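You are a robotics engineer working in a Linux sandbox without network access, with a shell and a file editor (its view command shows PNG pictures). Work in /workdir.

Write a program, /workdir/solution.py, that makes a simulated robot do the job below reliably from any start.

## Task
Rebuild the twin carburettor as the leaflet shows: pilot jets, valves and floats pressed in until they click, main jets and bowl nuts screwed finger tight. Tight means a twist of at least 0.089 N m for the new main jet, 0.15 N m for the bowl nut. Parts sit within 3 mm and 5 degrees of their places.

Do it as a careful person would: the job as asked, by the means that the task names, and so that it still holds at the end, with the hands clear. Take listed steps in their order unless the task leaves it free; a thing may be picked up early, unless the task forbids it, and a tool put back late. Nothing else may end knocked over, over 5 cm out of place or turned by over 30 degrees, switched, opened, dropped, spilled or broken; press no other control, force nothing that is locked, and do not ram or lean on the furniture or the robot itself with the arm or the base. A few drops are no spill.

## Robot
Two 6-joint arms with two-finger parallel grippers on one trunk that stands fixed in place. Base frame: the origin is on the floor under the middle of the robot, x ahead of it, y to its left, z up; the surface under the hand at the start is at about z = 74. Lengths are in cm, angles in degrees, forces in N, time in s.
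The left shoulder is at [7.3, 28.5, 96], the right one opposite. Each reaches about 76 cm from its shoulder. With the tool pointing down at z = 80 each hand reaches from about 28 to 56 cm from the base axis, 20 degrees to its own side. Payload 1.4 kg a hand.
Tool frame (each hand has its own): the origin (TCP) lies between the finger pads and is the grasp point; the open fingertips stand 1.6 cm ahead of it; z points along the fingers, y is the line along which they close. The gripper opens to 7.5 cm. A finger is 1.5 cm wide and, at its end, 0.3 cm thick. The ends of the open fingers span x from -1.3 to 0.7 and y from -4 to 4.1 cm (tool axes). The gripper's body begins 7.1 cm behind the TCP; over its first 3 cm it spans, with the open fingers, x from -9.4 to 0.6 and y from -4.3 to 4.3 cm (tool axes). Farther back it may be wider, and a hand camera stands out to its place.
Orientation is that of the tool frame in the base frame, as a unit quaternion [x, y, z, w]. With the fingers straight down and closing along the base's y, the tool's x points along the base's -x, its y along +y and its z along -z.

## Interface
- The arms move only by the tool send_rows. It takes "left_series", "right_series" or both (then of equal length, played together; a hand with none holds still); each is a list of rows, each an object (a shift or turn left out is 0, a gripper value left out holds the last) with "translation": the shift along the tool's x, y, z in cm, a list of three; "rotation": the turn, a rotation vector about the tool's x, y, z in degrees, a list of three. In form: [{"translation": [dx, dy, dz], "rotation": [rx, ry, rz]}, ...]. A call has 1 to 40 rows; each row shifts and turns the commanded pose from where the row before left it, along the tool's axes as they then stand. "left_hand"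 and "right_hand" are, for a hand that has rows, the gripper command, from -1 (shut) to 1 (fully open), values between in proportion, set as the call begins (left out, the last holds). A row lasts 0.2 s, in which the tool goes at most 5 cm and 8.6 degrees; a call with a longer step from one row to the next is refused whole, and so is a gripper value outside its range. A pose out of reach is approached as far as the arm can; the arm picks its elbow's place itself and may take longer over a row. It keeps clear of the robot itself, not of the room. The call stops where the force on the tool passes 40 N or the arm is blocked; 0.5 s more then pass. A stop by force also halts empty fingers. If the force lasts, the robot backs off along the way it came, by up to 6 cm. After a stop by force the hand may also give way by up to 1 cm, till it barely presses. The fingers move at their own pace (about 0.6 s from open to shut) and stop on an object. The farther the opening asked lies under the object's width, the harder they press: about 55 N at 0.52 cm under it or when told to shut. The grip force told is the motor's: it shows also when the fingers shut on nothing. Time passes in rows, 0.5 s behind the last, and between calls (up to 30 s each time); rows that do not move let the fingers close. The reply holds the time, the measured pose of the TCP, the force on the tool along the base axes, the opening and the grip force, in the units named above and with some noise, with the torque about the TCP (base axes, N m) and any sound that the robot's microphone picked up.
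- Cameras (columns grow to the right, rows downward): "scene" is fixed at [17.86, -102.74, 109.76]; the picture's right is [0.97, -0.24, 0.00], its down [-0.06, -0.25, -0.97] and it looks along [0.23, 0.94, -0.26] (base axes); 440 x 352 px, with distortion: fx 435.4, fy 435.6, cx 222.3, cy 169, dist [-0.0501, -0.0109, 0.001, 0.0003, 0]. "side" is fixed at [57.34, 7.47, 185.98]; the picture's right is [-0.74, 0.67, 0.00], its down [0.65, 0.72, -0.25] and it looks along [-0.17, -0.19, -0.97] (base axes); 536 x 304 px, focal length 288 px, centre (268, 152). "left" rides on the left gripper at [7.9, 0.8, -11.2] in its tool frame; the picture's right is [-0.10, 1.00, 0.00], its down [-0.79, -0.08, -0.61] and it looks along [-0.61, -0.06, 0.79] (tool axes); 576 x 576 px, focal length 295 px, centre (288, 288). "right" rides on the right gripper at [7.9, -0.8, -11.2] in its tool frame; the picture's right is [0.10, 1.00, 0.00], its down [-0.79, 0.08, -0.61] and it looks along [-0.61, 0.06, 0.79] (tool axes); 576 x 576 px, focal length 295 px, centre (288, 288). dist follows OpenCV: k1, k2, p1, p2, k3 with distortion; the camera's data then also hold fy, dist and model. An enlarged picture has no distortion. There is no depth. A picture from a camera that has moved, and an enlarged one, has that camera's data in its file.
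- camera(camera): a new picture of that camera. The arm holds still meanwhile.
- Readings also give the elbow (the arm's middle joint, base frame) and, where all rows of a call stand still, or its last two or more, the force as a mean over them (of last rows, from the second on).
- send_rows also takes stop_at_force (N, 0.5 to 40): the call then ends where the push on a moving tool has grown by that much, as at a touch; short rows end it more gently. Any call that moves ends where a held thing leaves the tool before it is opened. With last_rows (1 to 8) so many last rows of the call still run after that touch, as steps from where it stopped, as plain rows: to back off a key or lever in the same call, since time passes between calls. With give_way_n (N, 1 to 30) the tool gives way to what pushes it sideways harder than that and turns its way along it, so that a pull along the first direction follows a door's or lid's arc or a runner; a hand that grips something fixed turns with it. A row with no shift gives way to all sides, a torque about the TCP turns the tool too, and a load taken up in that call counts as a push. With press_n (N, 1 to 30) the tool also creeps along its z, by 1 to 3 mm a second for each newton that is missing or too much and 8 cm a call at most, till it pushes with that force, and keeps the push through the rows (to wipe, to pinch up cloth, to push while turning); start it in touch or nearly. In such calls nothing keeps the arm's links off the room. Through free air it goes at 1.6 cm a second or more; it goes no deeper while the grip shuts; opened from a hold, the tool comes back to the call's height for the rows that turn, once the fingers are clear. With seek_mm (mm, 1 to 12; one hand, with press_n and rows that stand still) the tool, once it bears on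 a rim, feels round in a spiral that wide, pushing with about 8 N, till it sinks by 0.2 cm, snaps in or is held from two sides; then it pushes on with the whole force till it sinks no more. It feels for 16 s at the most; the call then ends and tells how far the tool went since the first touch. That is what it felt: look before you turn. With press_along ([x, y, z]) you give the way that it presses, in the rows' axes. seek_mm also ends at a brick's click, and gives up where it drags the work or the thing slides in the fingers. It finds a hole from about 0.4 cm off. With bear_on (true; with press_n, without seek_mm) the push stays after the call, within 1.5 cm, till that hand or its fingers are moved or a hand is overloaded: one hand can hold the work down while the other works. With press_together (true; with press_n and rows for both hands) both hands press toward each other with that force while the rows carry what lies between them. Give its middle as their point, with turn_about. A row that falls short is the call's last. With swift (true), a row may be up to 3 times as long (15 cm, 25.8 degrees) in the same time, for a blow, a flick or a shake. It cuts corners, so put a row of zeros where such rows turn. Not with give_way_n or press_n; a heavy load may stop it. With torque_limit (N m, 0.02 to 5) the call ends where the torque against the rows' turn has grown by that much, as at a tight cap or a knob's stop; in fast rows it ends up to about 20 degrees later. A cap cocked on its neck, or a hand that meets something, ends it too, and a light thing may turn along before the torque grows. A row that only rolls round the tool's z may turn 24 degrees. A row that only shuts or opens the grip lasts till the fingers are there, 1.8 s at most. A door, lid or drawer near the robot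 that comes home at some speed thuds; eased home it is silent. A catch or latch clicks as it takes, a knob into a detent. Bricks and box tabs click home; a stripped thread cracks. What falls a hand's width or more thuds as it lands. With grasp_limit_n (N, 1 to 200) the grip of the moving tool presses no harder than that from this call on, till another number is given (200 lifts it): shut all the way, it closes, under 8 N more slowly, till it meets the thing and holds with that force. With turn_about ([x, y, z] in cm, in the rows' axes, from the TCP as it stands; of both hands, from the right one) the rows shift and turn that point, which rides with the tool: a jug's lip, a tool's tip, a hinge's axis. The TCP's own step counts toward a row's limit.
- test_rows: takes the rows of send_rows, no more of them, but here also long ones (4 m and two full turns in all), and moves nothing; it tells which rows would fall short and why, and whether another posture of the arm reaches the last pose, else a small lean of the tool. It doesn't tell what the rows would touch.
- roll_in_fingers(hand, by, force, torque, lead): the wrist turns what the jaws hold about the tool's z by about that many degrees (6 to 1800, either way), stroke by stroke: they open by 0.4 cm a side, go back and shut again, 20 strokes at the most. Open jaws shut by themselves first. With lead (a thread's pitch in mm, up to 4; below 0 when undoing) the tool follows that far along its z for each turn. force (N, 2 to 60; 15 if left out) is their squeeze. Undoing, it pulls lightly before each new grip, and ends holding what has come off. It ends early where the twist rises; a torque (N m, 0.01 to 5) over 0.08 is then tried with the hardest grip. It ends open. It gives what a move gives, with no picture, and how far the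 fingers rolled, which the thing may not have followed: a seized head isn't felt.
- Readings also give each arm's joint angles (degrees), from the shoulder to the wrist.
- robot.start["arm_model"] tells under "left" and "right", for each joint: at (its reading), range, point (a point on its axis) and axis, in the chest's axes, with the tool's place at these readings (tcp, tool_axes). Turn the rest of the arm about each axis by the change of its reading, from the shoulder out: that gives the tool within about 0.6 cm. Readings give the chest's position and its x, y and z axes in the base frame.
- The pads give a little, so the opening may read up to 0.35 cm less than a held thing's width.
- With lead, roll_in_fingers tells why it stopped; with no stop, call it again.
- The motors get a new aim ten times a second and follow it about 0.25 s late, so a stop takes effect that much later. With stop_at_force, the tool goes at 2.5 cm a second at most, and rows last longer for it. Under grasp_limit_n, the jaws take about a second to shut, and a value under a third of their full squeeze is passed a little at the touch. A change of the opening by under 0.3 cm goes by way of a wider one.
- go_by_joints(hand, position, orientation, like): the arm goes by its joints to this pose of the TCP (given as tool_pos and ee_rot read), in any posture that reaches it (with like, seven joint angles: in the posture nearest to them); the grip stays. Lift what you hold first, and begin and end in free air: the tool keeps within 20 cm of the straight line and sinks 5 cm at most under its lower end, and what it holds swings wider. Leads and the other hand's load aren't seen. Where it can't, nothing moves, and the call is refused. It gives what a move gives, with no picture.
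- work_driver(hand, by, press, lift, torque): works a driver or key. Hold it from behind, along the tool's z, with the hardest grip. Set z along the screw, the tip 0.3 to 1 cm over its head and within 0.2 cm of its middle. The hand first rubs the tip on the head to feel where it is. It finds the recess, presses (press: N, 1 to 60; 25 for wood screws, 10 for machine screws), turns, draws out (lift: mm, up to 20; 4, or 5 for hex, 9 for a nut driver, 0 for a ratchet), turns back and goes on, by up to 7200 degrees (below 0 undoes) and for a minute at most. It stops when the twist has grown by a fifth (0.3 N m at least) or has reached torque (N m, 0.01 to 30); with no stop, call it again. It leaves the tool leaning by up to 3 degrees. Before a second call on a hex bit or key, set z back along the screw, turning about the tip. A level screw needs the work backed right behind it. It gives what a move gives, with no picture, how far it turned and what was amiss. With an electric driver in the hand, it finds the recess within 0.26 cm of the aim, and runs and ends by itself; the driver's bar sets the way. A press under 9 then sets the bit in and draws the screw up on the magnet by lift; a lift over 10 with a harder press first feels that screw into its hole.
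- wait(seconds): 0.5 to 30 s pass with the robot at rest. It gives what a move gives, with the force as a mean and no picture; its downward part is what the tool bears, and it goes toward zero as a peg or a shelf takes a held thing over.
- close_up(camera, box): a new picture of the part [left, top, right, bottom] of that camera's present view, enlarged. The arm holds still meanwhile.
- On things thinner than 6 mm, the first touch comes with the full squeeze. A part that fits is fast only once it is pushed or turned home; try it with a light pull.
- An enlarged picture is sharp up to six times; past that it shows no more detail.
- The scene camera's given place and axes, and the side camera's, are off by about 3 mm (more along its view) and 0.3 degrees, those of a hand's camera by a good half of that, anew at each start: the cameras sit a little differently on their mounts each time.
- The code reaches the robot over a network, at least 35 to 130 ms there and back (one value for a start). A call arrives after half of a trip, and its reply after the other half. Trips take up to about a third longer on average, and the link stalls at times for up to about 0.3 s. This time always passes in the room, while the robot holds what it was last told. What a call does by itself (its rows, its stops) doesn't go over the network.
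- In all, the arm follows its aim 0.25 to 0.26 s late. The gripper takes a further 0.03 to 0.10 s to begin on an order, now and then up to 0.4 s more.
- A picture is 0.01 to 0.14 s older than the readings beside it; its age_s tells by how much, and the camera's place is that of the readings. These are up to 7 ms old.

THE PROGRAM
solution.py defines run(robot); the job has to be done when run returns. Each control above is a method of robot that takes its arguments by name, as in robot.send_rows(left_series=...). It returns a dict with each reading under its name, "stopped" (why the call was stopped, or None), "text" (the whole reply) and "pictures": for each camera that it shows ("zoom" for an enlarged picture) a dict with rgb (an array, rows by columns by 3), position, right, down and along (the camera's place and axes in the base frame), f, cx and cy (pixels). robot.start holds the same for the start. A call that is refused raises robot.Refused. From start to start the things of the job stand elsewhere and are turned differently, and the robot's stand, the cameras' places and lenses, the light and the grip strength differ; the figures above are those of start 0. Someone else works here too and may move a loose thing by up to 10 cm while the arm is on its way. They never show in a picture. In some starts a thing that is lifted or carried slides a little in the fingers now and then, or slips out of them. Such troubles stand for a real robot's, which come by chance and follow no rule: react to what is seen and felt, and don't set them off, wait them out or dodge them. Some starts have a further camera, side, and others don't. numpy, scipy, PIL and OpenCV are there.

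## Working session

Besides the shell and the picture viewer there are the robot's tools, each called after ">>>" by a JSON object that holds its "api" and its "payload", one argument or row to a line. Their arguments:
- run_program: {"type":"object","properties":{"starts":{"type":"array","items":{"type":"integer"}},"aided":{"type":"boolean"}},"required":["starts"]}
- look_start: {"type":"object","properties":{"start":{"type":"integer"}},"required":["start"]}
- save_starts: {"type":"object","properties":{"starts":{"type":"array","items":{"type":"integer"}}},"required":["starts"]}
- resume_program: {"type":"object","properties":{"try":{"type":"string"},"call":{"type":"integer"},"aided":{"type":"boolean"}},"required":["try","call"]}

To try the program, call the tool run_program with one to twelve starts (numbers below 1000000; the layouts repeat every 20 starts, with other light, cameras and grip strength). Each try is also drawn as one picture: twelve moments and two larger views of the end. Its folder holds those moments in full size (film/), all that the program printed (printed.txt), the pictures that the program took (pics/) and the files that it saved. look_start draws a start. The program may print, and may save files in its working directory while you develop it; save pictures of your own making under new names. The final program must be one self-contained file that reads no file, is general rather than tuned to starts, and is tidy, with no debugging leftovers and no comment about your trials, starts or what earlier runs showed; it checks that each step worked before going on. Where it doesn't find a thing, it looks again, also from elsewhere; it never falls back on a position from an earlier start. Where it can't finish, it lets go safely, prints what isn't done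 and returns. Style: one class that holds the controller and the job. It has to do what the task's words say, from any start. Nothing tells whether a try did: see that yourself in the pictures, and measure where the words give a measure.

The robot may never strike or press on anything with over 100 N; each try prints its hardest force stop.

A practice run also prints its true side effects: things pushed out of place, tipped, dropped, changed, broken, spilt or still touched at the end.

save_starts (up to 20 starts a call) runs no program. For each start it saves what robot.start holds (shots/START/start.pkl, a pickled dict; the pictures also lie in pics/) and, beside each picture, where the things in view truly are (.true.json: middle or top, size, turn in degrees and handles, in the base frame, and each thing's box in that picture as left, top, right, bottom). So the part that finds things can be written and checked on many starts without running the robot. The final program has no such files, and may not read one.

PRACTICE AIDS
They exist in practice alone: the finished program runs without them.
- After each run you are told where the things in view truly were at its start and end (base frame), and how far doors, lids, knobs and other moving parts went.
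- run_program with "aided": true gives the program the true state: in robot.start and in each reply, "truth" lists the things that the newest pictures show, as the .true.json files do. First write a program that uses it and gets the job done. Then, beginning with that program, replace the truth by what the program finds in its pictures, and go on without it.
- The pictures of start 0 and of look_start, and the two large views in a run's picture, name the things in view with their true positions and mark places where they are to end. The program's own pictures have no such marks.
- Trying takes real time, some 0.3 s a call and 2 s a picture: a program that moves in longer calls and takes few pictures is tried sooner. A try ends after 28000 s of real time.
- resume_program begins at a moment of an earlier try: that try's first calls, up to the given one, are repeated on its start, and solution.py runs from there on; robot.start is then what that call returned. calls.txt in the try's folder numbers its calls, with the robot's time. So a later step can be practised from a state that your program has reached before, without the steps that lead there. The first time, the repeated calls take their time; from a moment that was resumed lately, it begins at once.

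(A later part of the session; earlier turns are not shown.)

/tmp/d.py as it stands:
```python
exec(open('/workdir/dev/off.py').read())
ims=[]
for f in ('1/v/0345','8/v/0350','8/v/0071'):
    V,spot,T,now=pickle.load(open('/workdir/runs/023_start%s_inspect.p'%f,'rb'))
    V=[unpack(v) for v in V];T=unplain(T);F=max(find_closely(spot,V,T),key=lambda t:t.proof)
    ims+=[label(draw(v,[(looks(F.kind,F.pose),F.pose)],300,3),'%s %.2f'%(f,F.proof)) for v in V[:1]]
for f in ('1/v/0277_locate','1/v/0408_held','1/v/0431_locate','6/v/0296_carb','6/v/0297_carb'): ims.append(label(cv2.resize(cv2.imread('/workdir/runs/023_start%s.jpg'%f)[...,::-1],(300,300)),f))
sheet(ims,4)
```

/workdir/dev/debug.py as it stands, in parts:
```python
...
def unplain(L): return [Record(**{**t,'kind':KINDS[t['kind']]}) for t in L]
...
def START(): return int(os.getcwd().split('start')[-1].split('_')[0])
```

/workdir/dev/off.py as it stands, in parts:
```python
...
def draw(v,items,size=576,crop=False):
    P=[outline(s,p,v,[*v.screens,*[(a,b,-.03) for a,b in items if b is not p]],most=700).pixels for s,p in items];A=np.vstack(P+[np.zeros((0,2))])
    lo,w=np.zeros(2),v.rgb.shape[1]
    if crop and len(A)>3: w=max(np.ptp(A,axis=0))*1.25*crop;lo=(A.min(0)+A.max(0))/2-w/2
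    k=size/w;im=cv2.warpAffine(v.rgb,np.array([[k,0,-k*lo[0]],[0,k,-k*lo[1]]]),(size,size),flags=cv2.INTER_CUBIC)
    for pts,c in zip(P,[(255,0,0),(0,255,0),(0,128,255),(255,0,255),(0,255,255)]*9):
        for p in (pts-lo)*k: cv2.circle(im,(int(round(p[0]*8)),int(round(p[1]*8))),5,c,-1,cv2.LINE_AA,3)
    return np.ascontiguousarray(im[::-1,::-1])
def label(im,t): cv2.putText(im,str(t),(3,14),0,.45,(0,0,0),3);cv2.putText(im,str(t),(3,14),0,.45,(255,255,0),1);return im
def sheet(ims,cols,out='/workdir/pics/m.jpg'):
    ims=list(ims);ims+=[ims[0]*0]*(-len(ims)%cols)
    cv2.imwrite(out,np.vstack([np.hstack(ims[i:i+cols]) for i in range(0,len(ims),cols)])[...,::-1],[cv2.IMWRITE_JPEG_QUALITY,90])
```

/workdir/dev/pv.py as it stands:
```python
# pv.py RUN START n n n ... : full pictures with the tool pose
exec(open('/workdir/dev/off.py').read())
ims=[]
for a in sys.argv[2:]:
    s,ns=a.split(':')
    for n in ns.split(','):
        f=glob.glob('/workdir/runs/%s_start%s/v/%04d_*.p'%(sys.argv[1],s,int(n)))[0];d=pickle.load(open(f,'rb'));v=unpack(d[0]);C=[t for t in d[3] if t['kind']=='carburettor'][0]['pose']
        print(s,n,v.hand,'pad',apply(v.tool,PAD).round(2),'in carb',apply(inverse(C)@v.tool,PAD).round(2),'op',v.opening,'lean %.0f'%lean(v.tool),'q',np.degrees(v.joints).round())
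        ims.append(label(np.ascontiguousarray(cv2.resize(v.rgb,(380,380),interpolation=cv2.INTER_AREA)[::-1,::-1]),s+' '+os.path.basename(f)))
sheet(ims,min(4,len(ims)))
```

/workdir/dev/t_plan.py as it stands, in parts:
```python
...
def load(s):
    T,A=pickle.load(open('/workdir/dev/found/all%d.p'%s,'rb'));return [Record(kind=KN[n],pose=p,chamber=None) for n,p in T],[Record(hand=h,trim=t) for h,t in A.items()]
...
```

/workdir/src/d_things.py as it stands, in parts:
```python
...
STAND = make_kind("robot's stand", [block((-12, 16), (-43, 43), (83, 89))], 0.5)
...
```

View /workdir/pics/m.jpg

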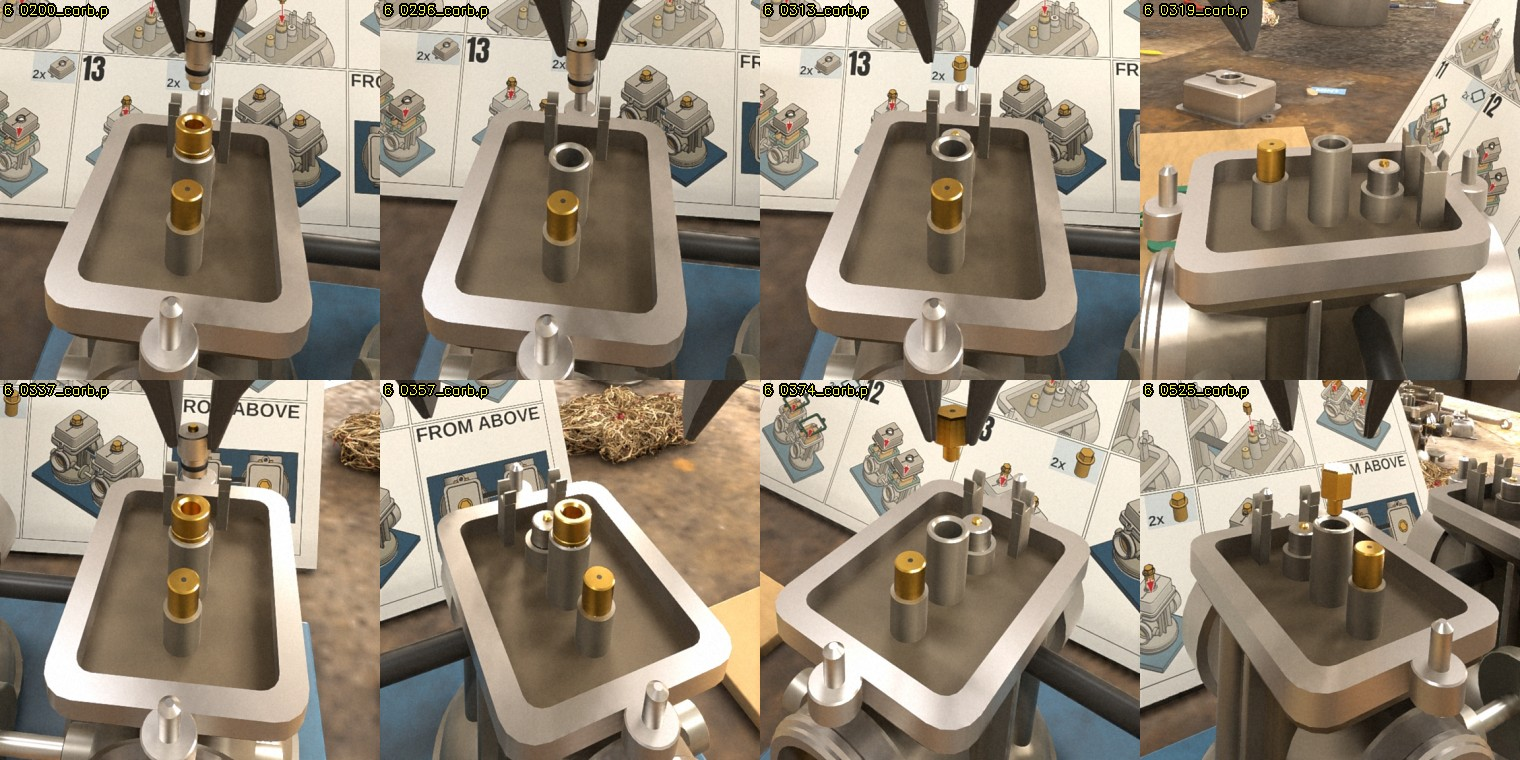

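```bash
cd /workdir && dev/lg 026 11 50 75 260 | grep -E "FOUND|INSPECT"; dev/lg 026 11 190 430 230 | grep -v -E "settled|lower|FOUND" | tail -32; ls runs/026_start11/v | tail -12 | tr '\n' ' '
```

```text
54 t99 FOUND ['float valve'] [[48.0, 70.8, 74.6], [30.9, -49.8, 74.6], [53.4, 37.2, 74.6], [68.1, -38.1, 74.6], [50.7, 36.3, 74.6], [69.9, -37.2, 74.6], [70.2, -25.8, 74.6], [65.7, 21.6, 74.6]]
58 t129 INSPECT [48. 70.8 74.6] 2
63 t140 INSPECT [ 30.9 -49.8 74.6] 2 float valve .69 [ 31. -49.6 74.5] [-.1 1. .1]; float valve .30 [ 31. -49.4 74.4] [ . -1. .];
 # 206 send_rows None ['heard: snap']
206 t346 press 10 [-.06 -.07] h -.26 tilt .8 F [-.59, -.12, 10.29] Tz .02 op .86
209 t352 rose [.16 .15 3.46] 1.16
210 t352 carb [. .03 .01] [ . -.1 . ] share .69 len 141.2
211 t352 locate [-.02 -. -.02] [-.5 .5 . ] share .77 len 11.7
211 t352 SEATED? [-.02 .01 -.02 -.46 .46 . ]
211 t352 DONE float valve 0 cpu 50 [([44.7, -5.3, 84.8], 1), ([29.3, -50.1, 74.5], 90)]
211 t352 ===== float valve 1 0
211 t352 PLAN [ 31. -49.6 74.5] up .06 [r 32/.18>-55/.49 c14 @[ 30. -40. 77.4]] [r 5/1.15>5/.11 c8 @[ 46.2 -15.4 84.1]]
213 t370 locate [ .06 -.01 .09] [ 1.1 2.7 -. ] share .56 len 8.4
219 t375 locate [-. . -.] [-. .6 . ] share .00 len .0
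219 t375 SETBACK the float valve is not where it was
221 t379 ===== float valve 1 1
280 t501 INSPECT [ 31.2 -49.8 74.6] 2 float valve .67 [ 31. -49.6 74.5] [-.1 1. .1];
280 t501 PLAN [ 31. -49.6 74.5] up .06 [r 32/.17>-55/.51 c14 @[ 30. -40. 77.4]] [r 5/1.17>5/.11 c8 @[ 46.3 -15.4 84.1]]
282 t518 locate [ .07 -.01 .1 ] [ 1.2 2.7 -. ] share .57 len 8.6
286 t521 locate [-. . -.] [-. .6 . ] share .00 len .0
286 t521 SETBACK the float valve is not where it was
288 t525 ===== float valve 1 2
346 t642 INSPECT [50.7 36.3 74.6] 2
351 t651 INSPECT [ 31.2 -49.8 74.6] 2 float valve .70 [ 31. -49.6 74.5] [-. 1. .]; float valve .69 [ 31. -49.6 74.5] [-. 1. .1];
351 t651 PLAN [ 31. -49.6 74.5] up .05 [r 32/.14>-55/.51 c14 @[ 30. -39.9 77.4]] [r 5/1.16>5/.11 c8 @[ 46.3 -15.4 84.1]]
353 t667 locate [ .1 -.04 .1 ] [ .7 1.6 -. ] share .53 len 8.4
361 t674 locate [ .02 -.2 .04] [ . 1. -.] share .13 len 1.6
361 t674 SETBACK the float valve is not where it was
363 t678 ===== float valve 1 3
421 t793 INSPECT [ 31.2 -49.8 74.6] 2 float valve .67 [ 31. -49.6 74.5] [-.1 1. .1]; float valve .60 [ 30.9 -49.6 74.5] [-.2 1. . ];
421 t793 PLAN [ 31. -49.6 74.5] up .06 [r 31/.16>-55/.51 c14 @[ 30. -40. 77.4]] [r 5/1.16>5/.11 c8 @[ 46.3 -15.4 84.1]]
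423 t808 locate [ .04 -.02 .1 ] [ 1.2 3.1 -. ] share .56 len 9.3
430 t814 locate [-. . -.] [. .5 . ] share .00 len .0
430 t814 SETBACK the float valve is not where it was
430 t814 END 5 cpu 158.62 mem 354
0286_locate.p 0346_inspect.p 0351_inspect.p 0353_locate.jpg 0353_locate.p 0361_locate.jpg 0361_locate.p 0421_inspect.p 0423_locate.jpg 0423_locate.p 0430_locate.jpg 0430_locate.p 
```

```bash
cd /workdir && rm -f pics/m.jpg; python dev/pv.py 026 11:213,219,353,361; dev/lg 026 12 110 145 200 | grep -v -E "lower|FOUND"; dev/lg 026 12 50 75 260 | grep -E "INSPECT"
```

```text
11 213 right pad [ 30.71 -48.86  77.12] in carb [ 37.39 -16.89   3.08] op 2.35 lean 32 q [-30.  17.  48.  10. -28.  55.]
11 219 right pad [ 31.04 -49.01  75.06] in carb [ 37.57 -16.57   1.02] op 2.35 lean 34 q [-28.  23.  48.   4. -31.  57.]
11 353 right pad [ 30.94 -48.86  77.05] in carb [ 37.37 -16.73   2.97] op 2.4 lean 32 q [-29.  18.  47.  11. -29.  56.]
11 361 right pad [ 31.2  -49.1   75.05] in carb [ 37.63 -16.51   0.97] op 2.4 lean 34 q [-28.  23.  48.   4. -31.  57.]
110 t199 locate [.02 .02 .02] [ .1 -.2 . ] share .78 len 17.0
110 t199 SEATED? [ .03 .02 .02 .07 -.16 . ]
110 t199 DONE emulsion tube 1 cpu 28 [([41.6, -8.7, 85.7], 0), ([41.1, -19.7, 85.7], 0)]
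110 t199 ===== pilot jet 0 0
110 t199 PLAN [30.9 3.2 75.3] up .03 [l -33/-.02>55/.04 c17 @[40.3 -8.2 84.3]]
113 t210 locate [-.04 .13 .01] [ .4 1.8 -. ] share .64 len 10.0
114 t212 settled 1 [ .06 -.01 .02]
115 t212 settled 1 [-.07 .04 . ]
116 t212 locate [-.02 -.01 -.12] [.3 1.7 . ] share .60 len 9.9
125 t220 settled 9 [ .02 -.02 -.2 ]
126 t221 shut 1.02 33.3 [-.46 . 1.77]
127 t223 SETBACK the fingers missed the pilot jet
129 t227 ===== pilot jet 0 1
129 t227 PLAN [30.9 3.4 75.1] up -.03 [l -32/-.04>60/.05 c18 @[40.3 -8.2 84.3]]
131 t229 locate [-.26 -.09 .05] [ 3.7 -.6 .1] share .65 len 10.0
133 t232 settled 2 [.03 .01 .02]
135 t233 settled 2 [-.02 .03 .05]
136 t233 locate [ .04 -. .01] [ .1 .2 -. ] share .59 len 10.0
140 t237 settled 4 [-.02 .04 -.08]
141 t238 shut 1.07 29.0 [-.34 . 1.77]
142 t239 SETBACK the fingers missed the pilot jet
144 t243 ===== pilot jet 0 2
58 t130 INSPECT [31.2 3.3 75.4] 2 pilot jet .67 [30.9 3.2 75.3] [.9 .4 . ]; pilot jet .66 [30.9 3.2 75.3] [.9 .4 . ]; pilot jet .59 [30.9 3.2 75.2] [.9 .5 .1];
```

View /workdir/pics/m.jpg

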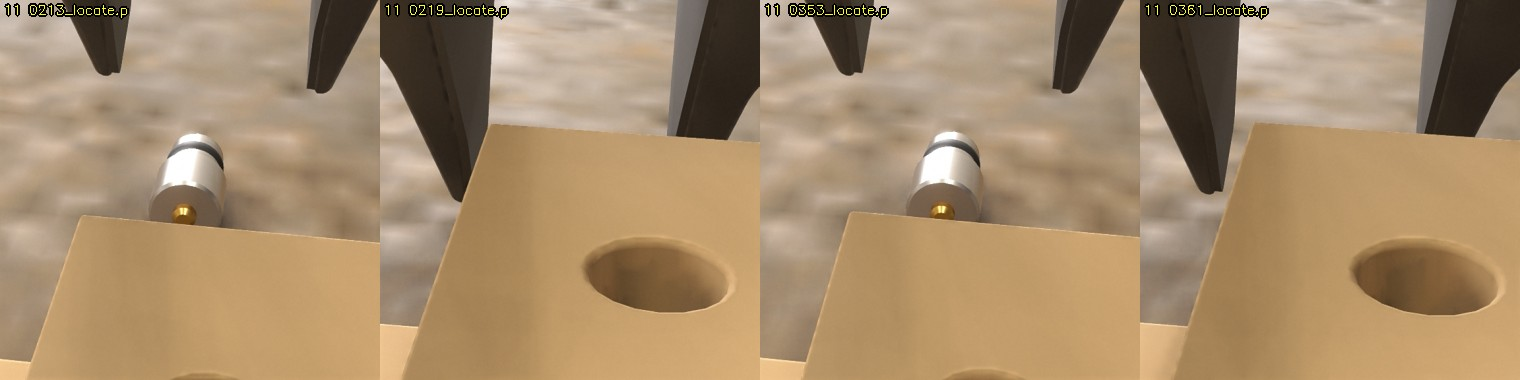

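```bash
cd /workdir && rm -f pics/m.jpg; cat > dev/sv.py <<'E'
# sv.py RUN START:n,n : saved views with all things drawn
exec(open('/workdir/dev/off.py').read())
ims=[]
for a in sys.argv[2:]:
    s,ns=a.split(':')
    for n in ns.split(','):
        f=glob.glob('/workdir/runs/%s_start%s/v/%04d_*.p'%(sys.argv[1],s,int(n)))[0];d=pickle.load(open(f,'rb'))
        vs,T=(d[0],d[2]) if 'inspect' in f else ([d[0]],d[3])
        for v in map(unpack,vs):
            ims.append(label(draw(v,[(t.kind.shape,t.pose) for t in unplain(T) if t.kind is not STAND],380),s+' '+os.path.basename(f)))
sheet(ims,min(4,len(ims)))
E
python dev/sv.py 026 12:58,113,116
```

```text
(no output)
```

View /workdir/pics/m.jpg

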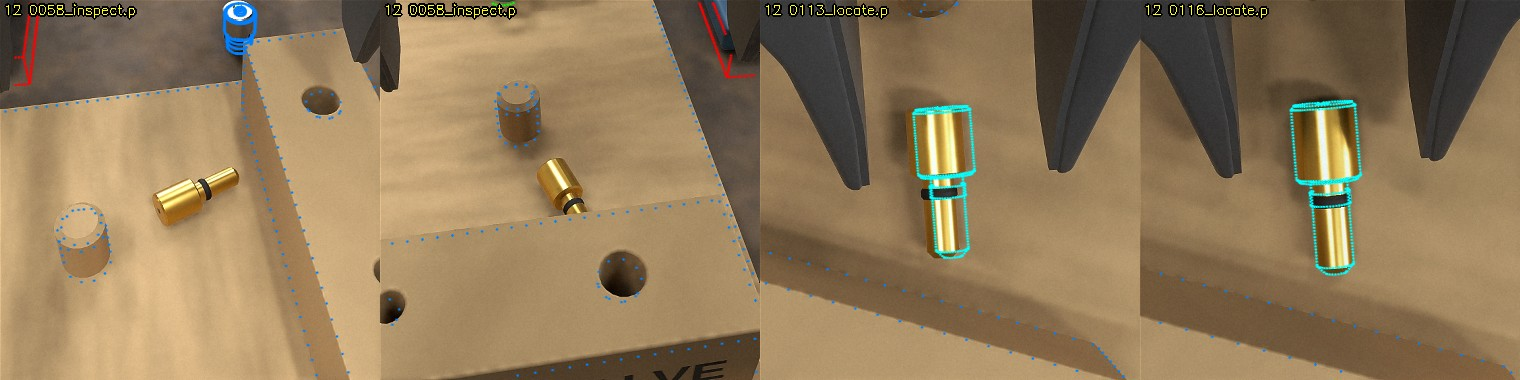

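```bash
cd /workdir && dev/lg 026 17 50 580 210 | grep -v -E "lower|settled|carb|press|SEATED" | awk '$1>175 || /INSPECT|FOUND/' | cut -c1-200 | head -70
```

```text
54 t103 FOUND ['float valve'] [[30.9, -26.4, 74.6], [54.9, -10.2, 74.6], [64.2, -47.4, 74.6], [62.4, 48.3, 74.6], [60.3, -50.1, 74.6], [64.5, 48.6, 74.6], [42.0, 67.5, 74.6], [67.8, -44.7, 74.6]]
58 t135 INSPECT [ 30.9 -26.4 74.6] 2
62 t144 INSPECT [ 54.9 -10.2 74.6] 2
66 t156 INSPECT [ 64.2 -47.4 74.6] 2
71 t170 INSPECT [62.4 48.3 74.6] 2
76 t182 INSPECT [ 60.3 -50.1 74.6] 2
81 t196 INSPECT [64.5 48.6 74.6] 2
85 t203 INSPECT [42. 67.5 74.6] 2
90 t218 INSPECT [ 67.8 -44.7 74.6] 2
177 t338 hover [. .06] h 1.38 tilt .1 F [-2.0, -.6, -.4] Tz .0 op .70
182 t347 held [ .02 -.01 -.02] [ .2 -.1 . ] share .70 len 8.4
187 t351 hover [. .01] h 1.62 tilt .2 F [2.0, -.5, -.2] Tz -.01 op .70
194 t363 rose [ .21 -.13 3.14] 1.09
196 t363 locate [ .01 -. .01] [.1 .1 . ] share .84 len 8.2
196 t363 DONE pilot jet 0 cpu 35 [([53.9, 9.4, 85.3], 0), ([33.2, 7.6, 75.1], 0)]
196 t363 ===== pilot jet 1 0
196 t363 PLAN [32.5 7. 75.1] up 1.00 [r 20/1.31>20/.13 c5 @[49.3 -2.3 84.2]]
199 t375 locate [ .29 .37 -.01] [-.5 -.1 -. ] share .82 len 12.2
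205 t380 locate [-.05 .03 -.02] [-. . .] share .75 len 13.1
208 t384 shut .7 39.6 [ .05 -. 1.83]
209 t386 bring 2.17 .17 [ 32. 50. -33. 54. 7. -21.]
211 t389 held [-.07 -.13 -. ] [-.7 .2 -. ] share .76 len 8.8
219 t396 hover [-.05 .03] h 1.30 tilt .1 F [1.2, .3, .8] Tz .02 op .70
225 t407 rose [.22 .14 2.94] 1.09
227 t407 locate [ .01 .02 -. ] [ .1 .2 -. ] share .92 len 8.3
227 t407 DONE pilot jet 1 cpu 36 [([53.9, 9.4, 85.3], 0), ([50.3, -1.0, 85.3], 0)]
227 t407 ===== float valve 0 0
227 t407 PLAN [33.2 27.9 74.9] up 1.00 [l 25/1.03>25/.13 c9 @[56.7 6.9 84. ]]
230 t419 locate [ .26 -.03 .06] [-.1 -.4 . ] share .72 len 17.2
235 t424 locate [ .04 -.02 -.02] [ . . -.] share .71 len 18.5
241 t430 shut .85 26.4 [-.05 . 1.53]
242 t431 bring 8.33 .08 [-25. 57. -43. 51. 2. -3.]
244 t437 held [-.06 .04 -.06] [ 1.8 5. -. ] share .65 len 14.6
244 t437 bring 8.63 .06 [-24. 49. -28. 39. . -4.]
246 t439 held [ .02 -.01 -.02] [ .1 .3 -. ] share .65 len 14.6
253 t446 hover [.06 .02] h 1.01 tilt .1 F [2.3, -1.5, 1.0] Tz -.03 op .85
261 t466 rose [ .14 -.08 3.4 ] 1.15
263 t466 locate [ .39 -.22 .08] [.1 . . ] share .60 len 2.7
266 t469 locate [ .02 -.03 -.02] [-1.1 1.5 -. ] share .67 len 11.8
266 t469 DONE float valve 0 cpu 40 [([57.2, 8.2, 84.9], 3), ([32.6, -25.8, 74.5], 90)]
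266 t469 ===== float valve 1 0
319 t568 FOUND ['float valve'] [[30.9, -26.4, 74.6], [64.5, 48.6, 74.6], [62.1, 48.3, 74.6], [64.2, -47.4, 74.6], [60.6, -49.8, 74.6], [67.8, -44.7, 74.6], [54.6, -10.2, 75.4], [35.7, 35.1, 77.0]]
323 t593 INSPECT [ 30.9 -26.4 74.6] 2
328 t606 INSPECT [64.5 48.6 74.6] 2
332 t618 INSPECT [62.1 48.3 74.6] 2
337 t631 INSPECT [ 64.2 -47.4 74.6] 2
342 t642 INSPECT [37.2 59.1 74.6] 2
347 t654 INSPECT [ 60.6 -49.8 74.6] 2
351 t663 INSPECT [ 67.8 -44.7 74.6] 2
351 t663 SETBACK no float valve is to be seen
353 t668 ===== float valve 1 1
407 t763 FOUND ['float valve'] [[30.9, -26.4, 74.6], [60.6, -49.5, 74.6], [29.1, -6.9, 74.6], [64.5, 48.6, 74.6], [66.6, -45.0, 74.6], [42.0, 67.5, 74.6], [35.7, 35.4, 77.0], [37.2, 58.8, 74.6]]
412 t800 INSPECT [29.1 -6.9 74.6] 2
417 t813 INSPECT [36. 57.6 74.6] 2
421 t820 INSPECT [42. 67.5 74.6] 2
426 t840 INSPECT [29.1 -3.9 74.6] 2
430 t850 INSPECT [ 30.9 -26.4 74.6] 2 float valve .65 [ 31.4 -26.3 74.6] [-1. -. -.];
430 t850 PLAN [ 31.4 -26.3 74.6] up -.01 [r 11/.36>10/.31 c5 @[ 40.9 -20.9 75.3]] [r -40/.19>50/.00 c26 @[52.6 -3.5 84. ]]
432 t882 locate [-.06 -.04 -.14] [ .7 -2.4 . ] share .75 len 10.8
438 t887 locate [ .12 .04 -.09] [-. .6 . ] share .79 len 10.6
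441 t891 shut .85 29.6 [ .05 -. 1.53]
442 t892 bring 3.08 .23 [ 15. 35. 19. 38. -10. 105.]
444 t897 held [-.01 .04 -.1 ] [ .3 -.6 . ] share .81 len 9.1
451 t908 rose [ .18 -. 2.73] 1.76
452 t908 locate [-.16 -.15 .09] [-.3 -1.1 . ] share .61 len 10.9
452 t908 PLAN [ 40.7 -20.2 75.3] up .02 [r -39/.14>50/.00 c26 @[52.6 -3.5 84. ]]
454 t927 SETBACK stopped in row 3 (right hand): the arm was blocked; the commanded pose is now the measured one
456 t931 ===== float valve 1 2
509 t1028 FOUND ['float valve'] [[40.2, -20.4, 75.4], [64.2, -47.4, 74.6], [60.6, -49.8, 74.6], [54.6, -10.2, 75.4], [42.0, 67.5, 74.6], [28.8, -11.1, 74.6], [28.8, -9.0, 74.6], [67.5, -9.0, 74.6]]
513 t1050 INSPECT [ 40.2 -20.4 75.4] 2 float valve .66 [ 40.8 -20. 75.2] [-. 1. .]; float valve .60 [ 40.7 -20. 75.3] [-.1 1. .1]; float valve .51 [ 40.6 -20.1 75.3] [-.3 1. -.1];
```

```bash
cd /workdir && rm -f pics/m.jpg; dev/lg 026 17 450 580 210 | grep -v -E "lower|settled|FOUND|INSPECT"; python dev/sv.py 026 17:58,323,430,515,576; cat dev/t_insp.py
```

```text
451 t908 rose [ .18 -. 2.73] 1.76
452 t908 locate [-.16 -.15 .09] [-.3 -1.1 . ] share .61 len 10.9
452 t908 PLAN [ 40.7 -20.2 75.3] up .02 [r -39/.14>50/.00 c26 @[52.6 -3.5 84. ]]
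 # 454 send_rows stopped in row 3 (right hand): the arm was blocked; the commanded pose is now the measured one ['the right forearm leant on something, up to 32 N']
454 t927 SETBACK stopped in row 3 (right hand): the arm was blocked; the commanded pose is now the measured one
456 t931 ===== float valve 1 2
513 t1050 PLAN [ 40.8 -20. 75.2] up .04 [r -38/.11>50/.00 c26 @[52.6 -3.6 84. ]]
 # 514 send_rows None ['the right forearm leant on something, up to 9 N']
515 t1065 locate [-.3 .21 -.09] [ .7 2.5 -. ] share .38 len 10.1
515 t1065 SETBACK the float valve is not where it was
 # 516 send_rows None ['the right forearm leant on something, up to 5 N']
 # 517 send_rows None ['the right forearm leant on something, up to 5 N']
517 t1069 ===== float valve 1 3
574 t1190 PLAN [ 40.8 -20. 75.2] up .04 [r -38/.06>50/.00 c26 @[52.6 -3.5 84. ]]
 # 575 send_rows None ['the right forearm leant on something, up to 14 N']
576 t1205 locate [-.36 .22 -.06] [ 1. 2.6 -. ] share .36 len 10.0
576 t1205 SETBACK the float valve is not where it was
576 t1205 END 5 cpu 170.0 mem 396
exec(open('/workdir/dev/off.py').read())
n=0
for f in sorted(glob.glob('/workdir/runs/%s/v/*_inspect.p'%sys.argv[1])):
    V,spot,T,now=pickle.load(open(f,'rb'));V=[unpack(v) for v in V];T=unplain(T);n+=1
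    F=sorted(find_closely(spot,V,T),key=lambda t:-t.proof) if V else []
    if F: print(f.split('start')[1][:-10],spot.round(1),*['%s %.2f %s;'%(t.kind.name[-4:],t.proof,t.pose[:3,2].round(1)) for t in F])
print(n)
```

View /workdir/pics/m.jpg

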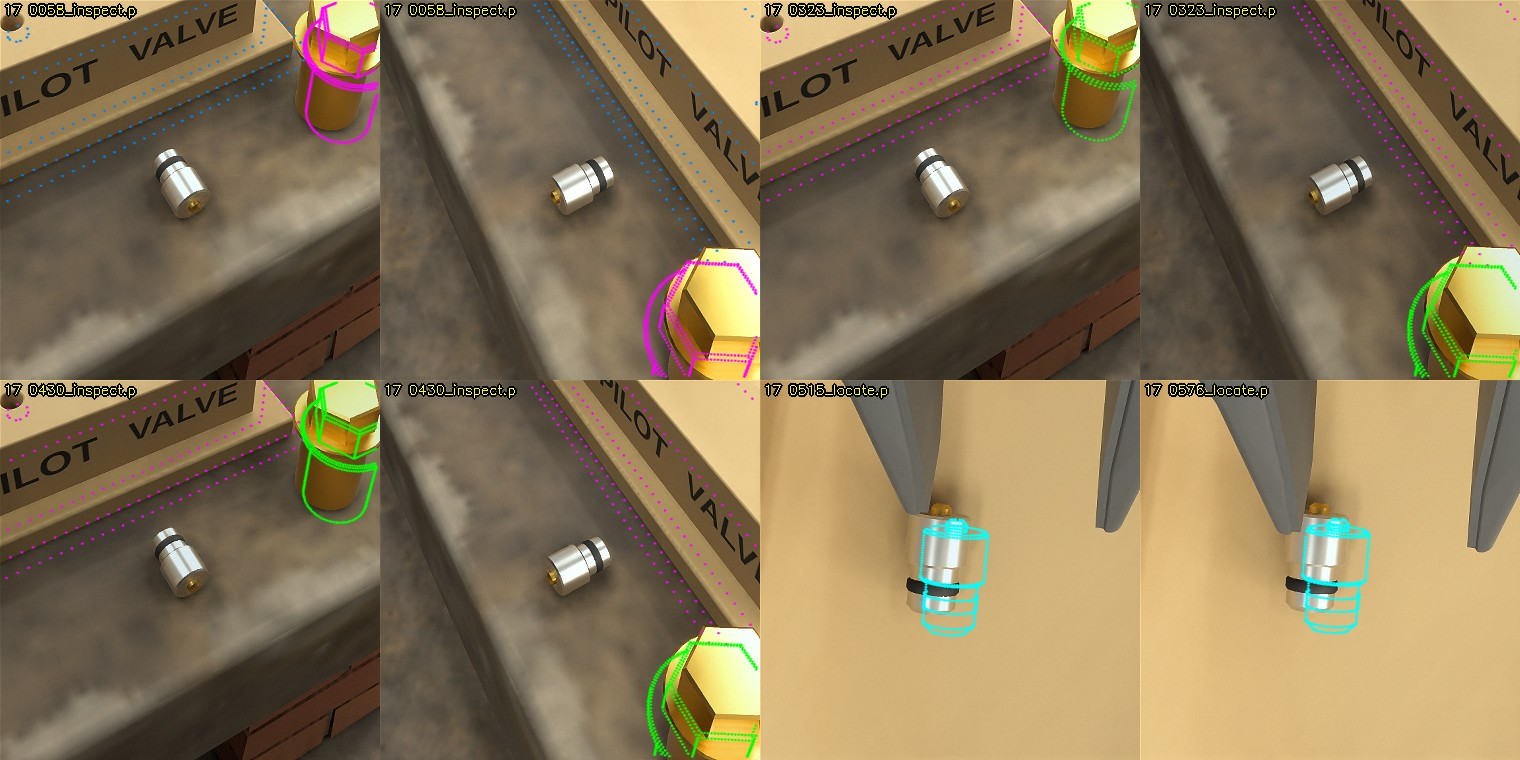

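```bash
cd /workdir && rm -f pics/m.jpg; ls runs/008_start0 | grep -E "hand" | head -30 | tr '\n' ' '; python - <<'E'
import cv2,numpy as np,glob
a=[cv2.imread(sorted(glob.glob('/workdir/runs/026_start%d/film/*.png'%s))[-1]) for s in (17,10)]
a=[cv2.resize(x[0:330,80:480],(760,627),interpolation=cv2.INTER_CUBIC) for x in a]
cv2.imwrite('/workdir/pics/m.jpg',np.hstack(a))
E
dev/lg 026 10 950 970 200
```

```text
left71_hand.pkl left71_hand.png left73_hand.pkl left73_hand.png left75_hand.pkl left75_hand.png left77_hand.pkl left77_hand.png left79_hand.pkl left79_hand.png left81_hand.pkl left81_hand.png 950 t1432 held [ .03 -.04 -.13] [ .8 -.1 -1.7] share .64 len 25.0
951 t1433 settled 1 [-.07 -.01 .12]
952 t1435 lower 0 [ .08 -.14] h .25 tilt .2 F [.7, -.9, 2.0] Tz -.01 op 1.71
953 t1436 lower 0 [ .08 -.13] h .24 tilt .3 F [.5, -.8, 2.7] Tz -.02 op 1.71
954 t1438 lower 1.7 [ .19 -.14] h .17 tilt 1.2 F [-.3, -2.2, 5.7] Tz .02 op 1.71
957 t1442 rose [ .22 -.05 2.71] 2.64
958 t1442 locate [-.74 -.04 -.06] [-8.3 2.4 -1.9] share .66 len 19.7
958 t1442 PLAN [ 37.4 -22.9 76.2] up .11 [r -29/.58>55/.14 c12 @[46.2 -3.7 85.8]]
 # 959 send_rows None ['the right forearm leant on something, up to 7 N']
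960 t1447 locate [ .01 .05 -.12] [-.3 -.5 15.3] share .71 len 23.5
 # 961 send_rows None ['the right forearm leant on something, up to 16 N']
 # 962 send_rows None ['the right forearm leant on something, up to 15 N']
 # 963 send_rows None ['the right forearm leant on something, up to 17 N']
963 t1450 SETBACK something holds the hand up
 # 964 send_rows None ['the right forearm leant on something, up to 18 N']
 # 965 send_rows None ['the right forearm leant on something, up to 4 N']
965 t1454 ===== bowl nut 1 1
965 t1454 PLAN [ 37.4 -22.9 76. ] up .12 [r -38/.28>45/.15 c12 @[46.2 -3.7 85.8]]
 # 966 send_rows None ['the right forearm leant on something, up to 28 N']
967 t1455 locate [ .07 .22 -.16] [-.3 -.1 15.6] share .71 len 22.0
 # 968 send_rows stopped in row 7 (right hand): the arm was blocked (forearm on something outside); the commanded pose is now the measured one ['the right forearm leant on something, up to 45 N', 'har
968 t1457 SETBACK stopped in row 7 (right hand): the arm was blocked (forearm on something outside); the commanded pose is now the measured one
 # 969 send_rows None ['the right forearm leant on something, up to 5 N', 'hardest press of base, trunk or arm so far: 45 N']
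 # 970 send_rows None ['the right forearm leant on something, up to 5 N', 'hardest press of base, trunk or arm so far: 45 N']
970 t1461 ===== bowl nut 1 2
```

View /workdir/pics/m.jpg

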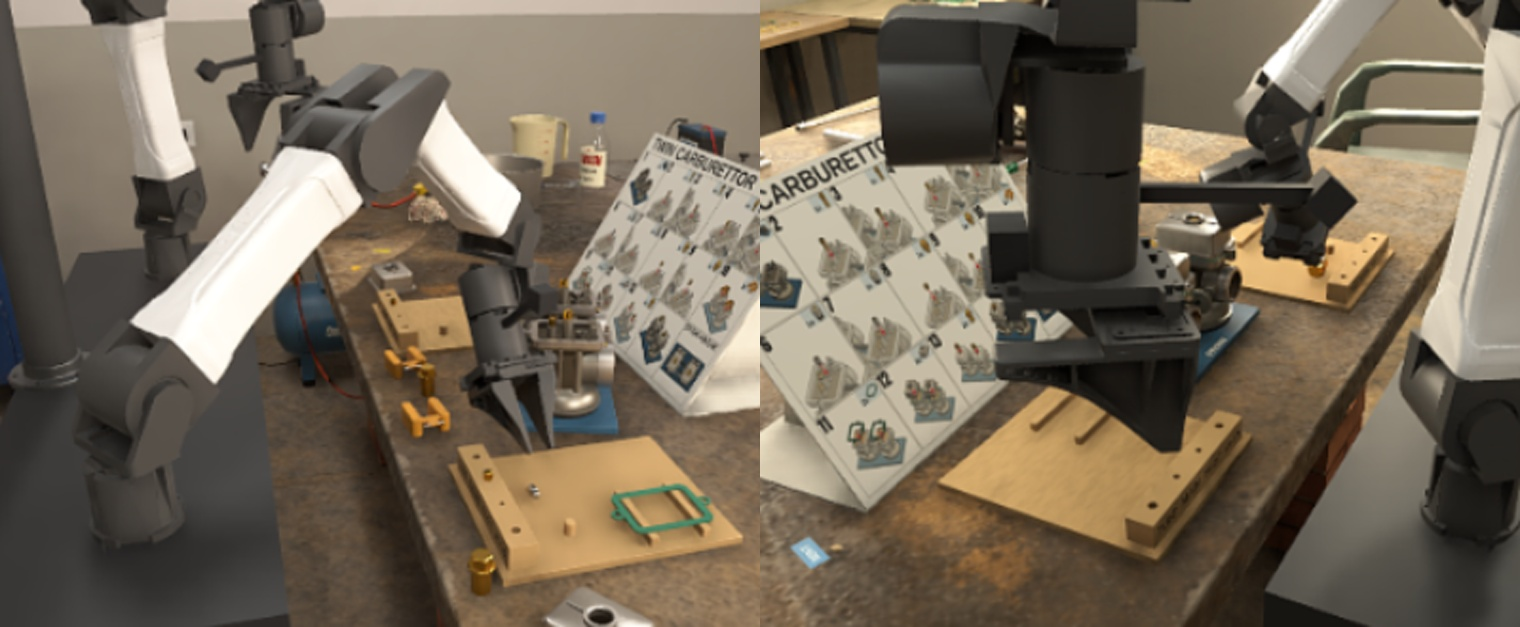

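```bash
cd /workdir && cat dev/t_plan.py dev/ed.py dev/t_why.py; dev/lg 026 15 245 300 170 | grep -v -E "lower|settled" | head -24; grep -h "left the tool" runs/*/log.txt | grep '#' | cut -c1-90
```

```text
exec(open('/workdir/dev/off.py').read())
KN={k.name:k for k in LEAFLET_ORDER+(CARB,TRAY,LEAFLET,STAND)}
lean=lambda t:math.degrees(math.atan2(-t[2,0],-t[2,2]))
def load(s):
    T,A=pickle.load(open('/workdir/dev/found/all%d.p'%s,'rb'));return [Record(kind=KN[n],pose=p,chamber=None) for n,p in T],[Record(hand=h,trim=t) for h,t in A.items()]
def dry(things,arms,tag):
    carb=things[1];o='%s:'%tag;t0=time.time()
    for kind in LEAFLET_ORDER:
        seats=[carb.pose@c@kind.seat for c in CHAMBERS];P=[t for t in things if t.kind is kind]
        C=[[best_chain(arms,[t for t in things if t is not p],p,st,0) for st in seats] for p in P]
        if C[0][0].cost+C[1][1].cost>C[1][0].cost+C[0][1].cost: P=P[::-1]
        o+=' '+kind.name.split()[-1 if kind is not PILOT and kind is not MAIN else 0][0].upper()
        for ch in(0,1):
            c=best_chain(arms,[t for t in things if t is not P[ch]],P[ch],seats[ch],3);o+='%.0f'%c.cost
            if len(c.carries)>1 or c.cost>24 or lies(kind,P[ch].pose): o+='['+' '.join('%s%.0f/%.2f>%.0f/%.2f@%.1f'%(k.hand[0],lean(k.take.tool),k.take.room,lean(k.leave.tool),k.leave.room,k.end.pose[2,3]-74) for k in c.carries)+']'
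            o+=','*(1-ch);P[ch].pose=seats[ch];P[ch].chamber=ch
    print(o,'%.0fs'%(time.time()-t0),flush=True)
if __name__=='__main__':
    for s in map(int,sys.argv[1:]): dry(*load(s),s)
def sub(p,*pairs):
    p='/workdir/'+p;s=open(p).read()
    for a,b in pairs:
        assert a in s,(p,a);s=s.replace(a,b)
    open(p,'w').write(s)
def between(p,a,b,new):
    p='/workdir/'+p;s=open(p).read();i=s.index(a);j=s.index(b,i) if b else len(s);open(p,'w').write(s[:i]+new+s[j:])
__name__='x';exec(open('/workdir/dev/t_plan.py').read())
for a in sys.argv[1:]:
    s,n=a.split(':');s=int(s);things,arms=load(s)
    for p in things:
        if n in p.kind.name and (lies(p.kind,p.pose) or p.pose[0,3]<21):
            oth=[t for t in things if t is not p]
            st=rest_station(arms,oth,p.kind,p.pose);st.least=-1.5
            print(s,p.kind.name,middle_of(p).round(1),'axis',p.pose[:3,2].round(2),'yaw',round(heading(p.pose[:3,2])),'in tray',[apply(inverse(t.pose),apply(p.pose,[[0,0,0],[0,0,p.kind.height]])).round(2).tolist() for t in things if t.kind is TRAY and length((t.pose-p.pose)[:3,3])<20])
            W=[w for w in (best_way(st,key) for key in sorted(st.ways)) if w.cost<math.inf]
            for w in sorted(W,key=lambda w:-w.room)[:6]:
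                why=min((room(surroundings([t],p.pose[:3,3],30),w.tool,w.width+.3),t.kind.name) for t in oth)
                print('   ',w.arm.hand,'lean %.0f room %.2f'%(lean(w.tool),w.room),'pad',apply(inverse(p.pose)@w.tool,PAD).round(2),'yaw',round(heading(w.tool[:3,1])-90),why)
247 t454 shut .84 31.4 [-.14 -. 1.5 ]
248 t456 bring 19.62 -.02 [ 31. 16. 40. -18. -23. 17.]
250 t463 held [-. -. .05] [ .4 .7 -. ] share .56 len 16.2
251 t463 carb [ .08 -. .07] [ .2 . -. ] share .80 len 105.6
256 t467 carb [-.05 .1 -.03] [. . .1] share .73 len 102.7
264 t474 hover [.12 .09] h 1.25 tilt .4 F [3.3, .4, 3.0] Tz .0 op .84
270 t484 held [. . .] [. . .] share .00 len .0
271 t484 held [. . .] [. . .] share .00 len .0
271 t484 SETBACK the float valve is not seen in the hand
274 t488 held [ .04 .01 -.01] [ .2 .2 -. ] share .49 len 12.6
282 t506 rose [.05 .01 3.06] 1.86
283 t506 locate [ .06 .01 -.05] [ .8 1.1 -. ] share .64 len 19.7
283 t506 ===== float valve 1 1
283 t506 PLAN [33.4 14.1 78.4] up 1.00 [r 5/1.25>5/.11 c8 @[ 47.1 -12.2 84.1]]
285 t518 locate [-.1 .13 -.05] [-.1 .4 . ] share .70 len 16.0
290 t523 locate [-.03 -.05 -.06] [ .1 -.1 . ] share .67 len 16.4
293 t526 shut .84 41.7 [.2 . 1.58]
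294 t528 bring 4.93 .14 [ 25. 49. -30. 67. 2. -22.]
296 t534 held [ .02 .02 -. ] [-.1 .1 -. ] share .68 len 12.2
297 t534 carb [-.06 -.03 -.01] [-.1 -.1 .1] share .74 len 159.2
300 t537 carb [ .05 -.09 -. ] [ . . -.1] share .70 len 100.8
   # 225 send_rows stopped in row 1 (left hand): the held thing left the tool; the command
   # 688 send_rows stopped in row 3 (right hand): the held thing left the tool; the comman
   # 962 send_rows stopped in row 9 (right hand): the held thing left the tool; the comman
   # 640 send_rows stopped in row 5 (left hand): the held thing left the tool; the command
   # 897 send_rows stopped in row 3 (right hand): the held thing left the tool; the comman
```

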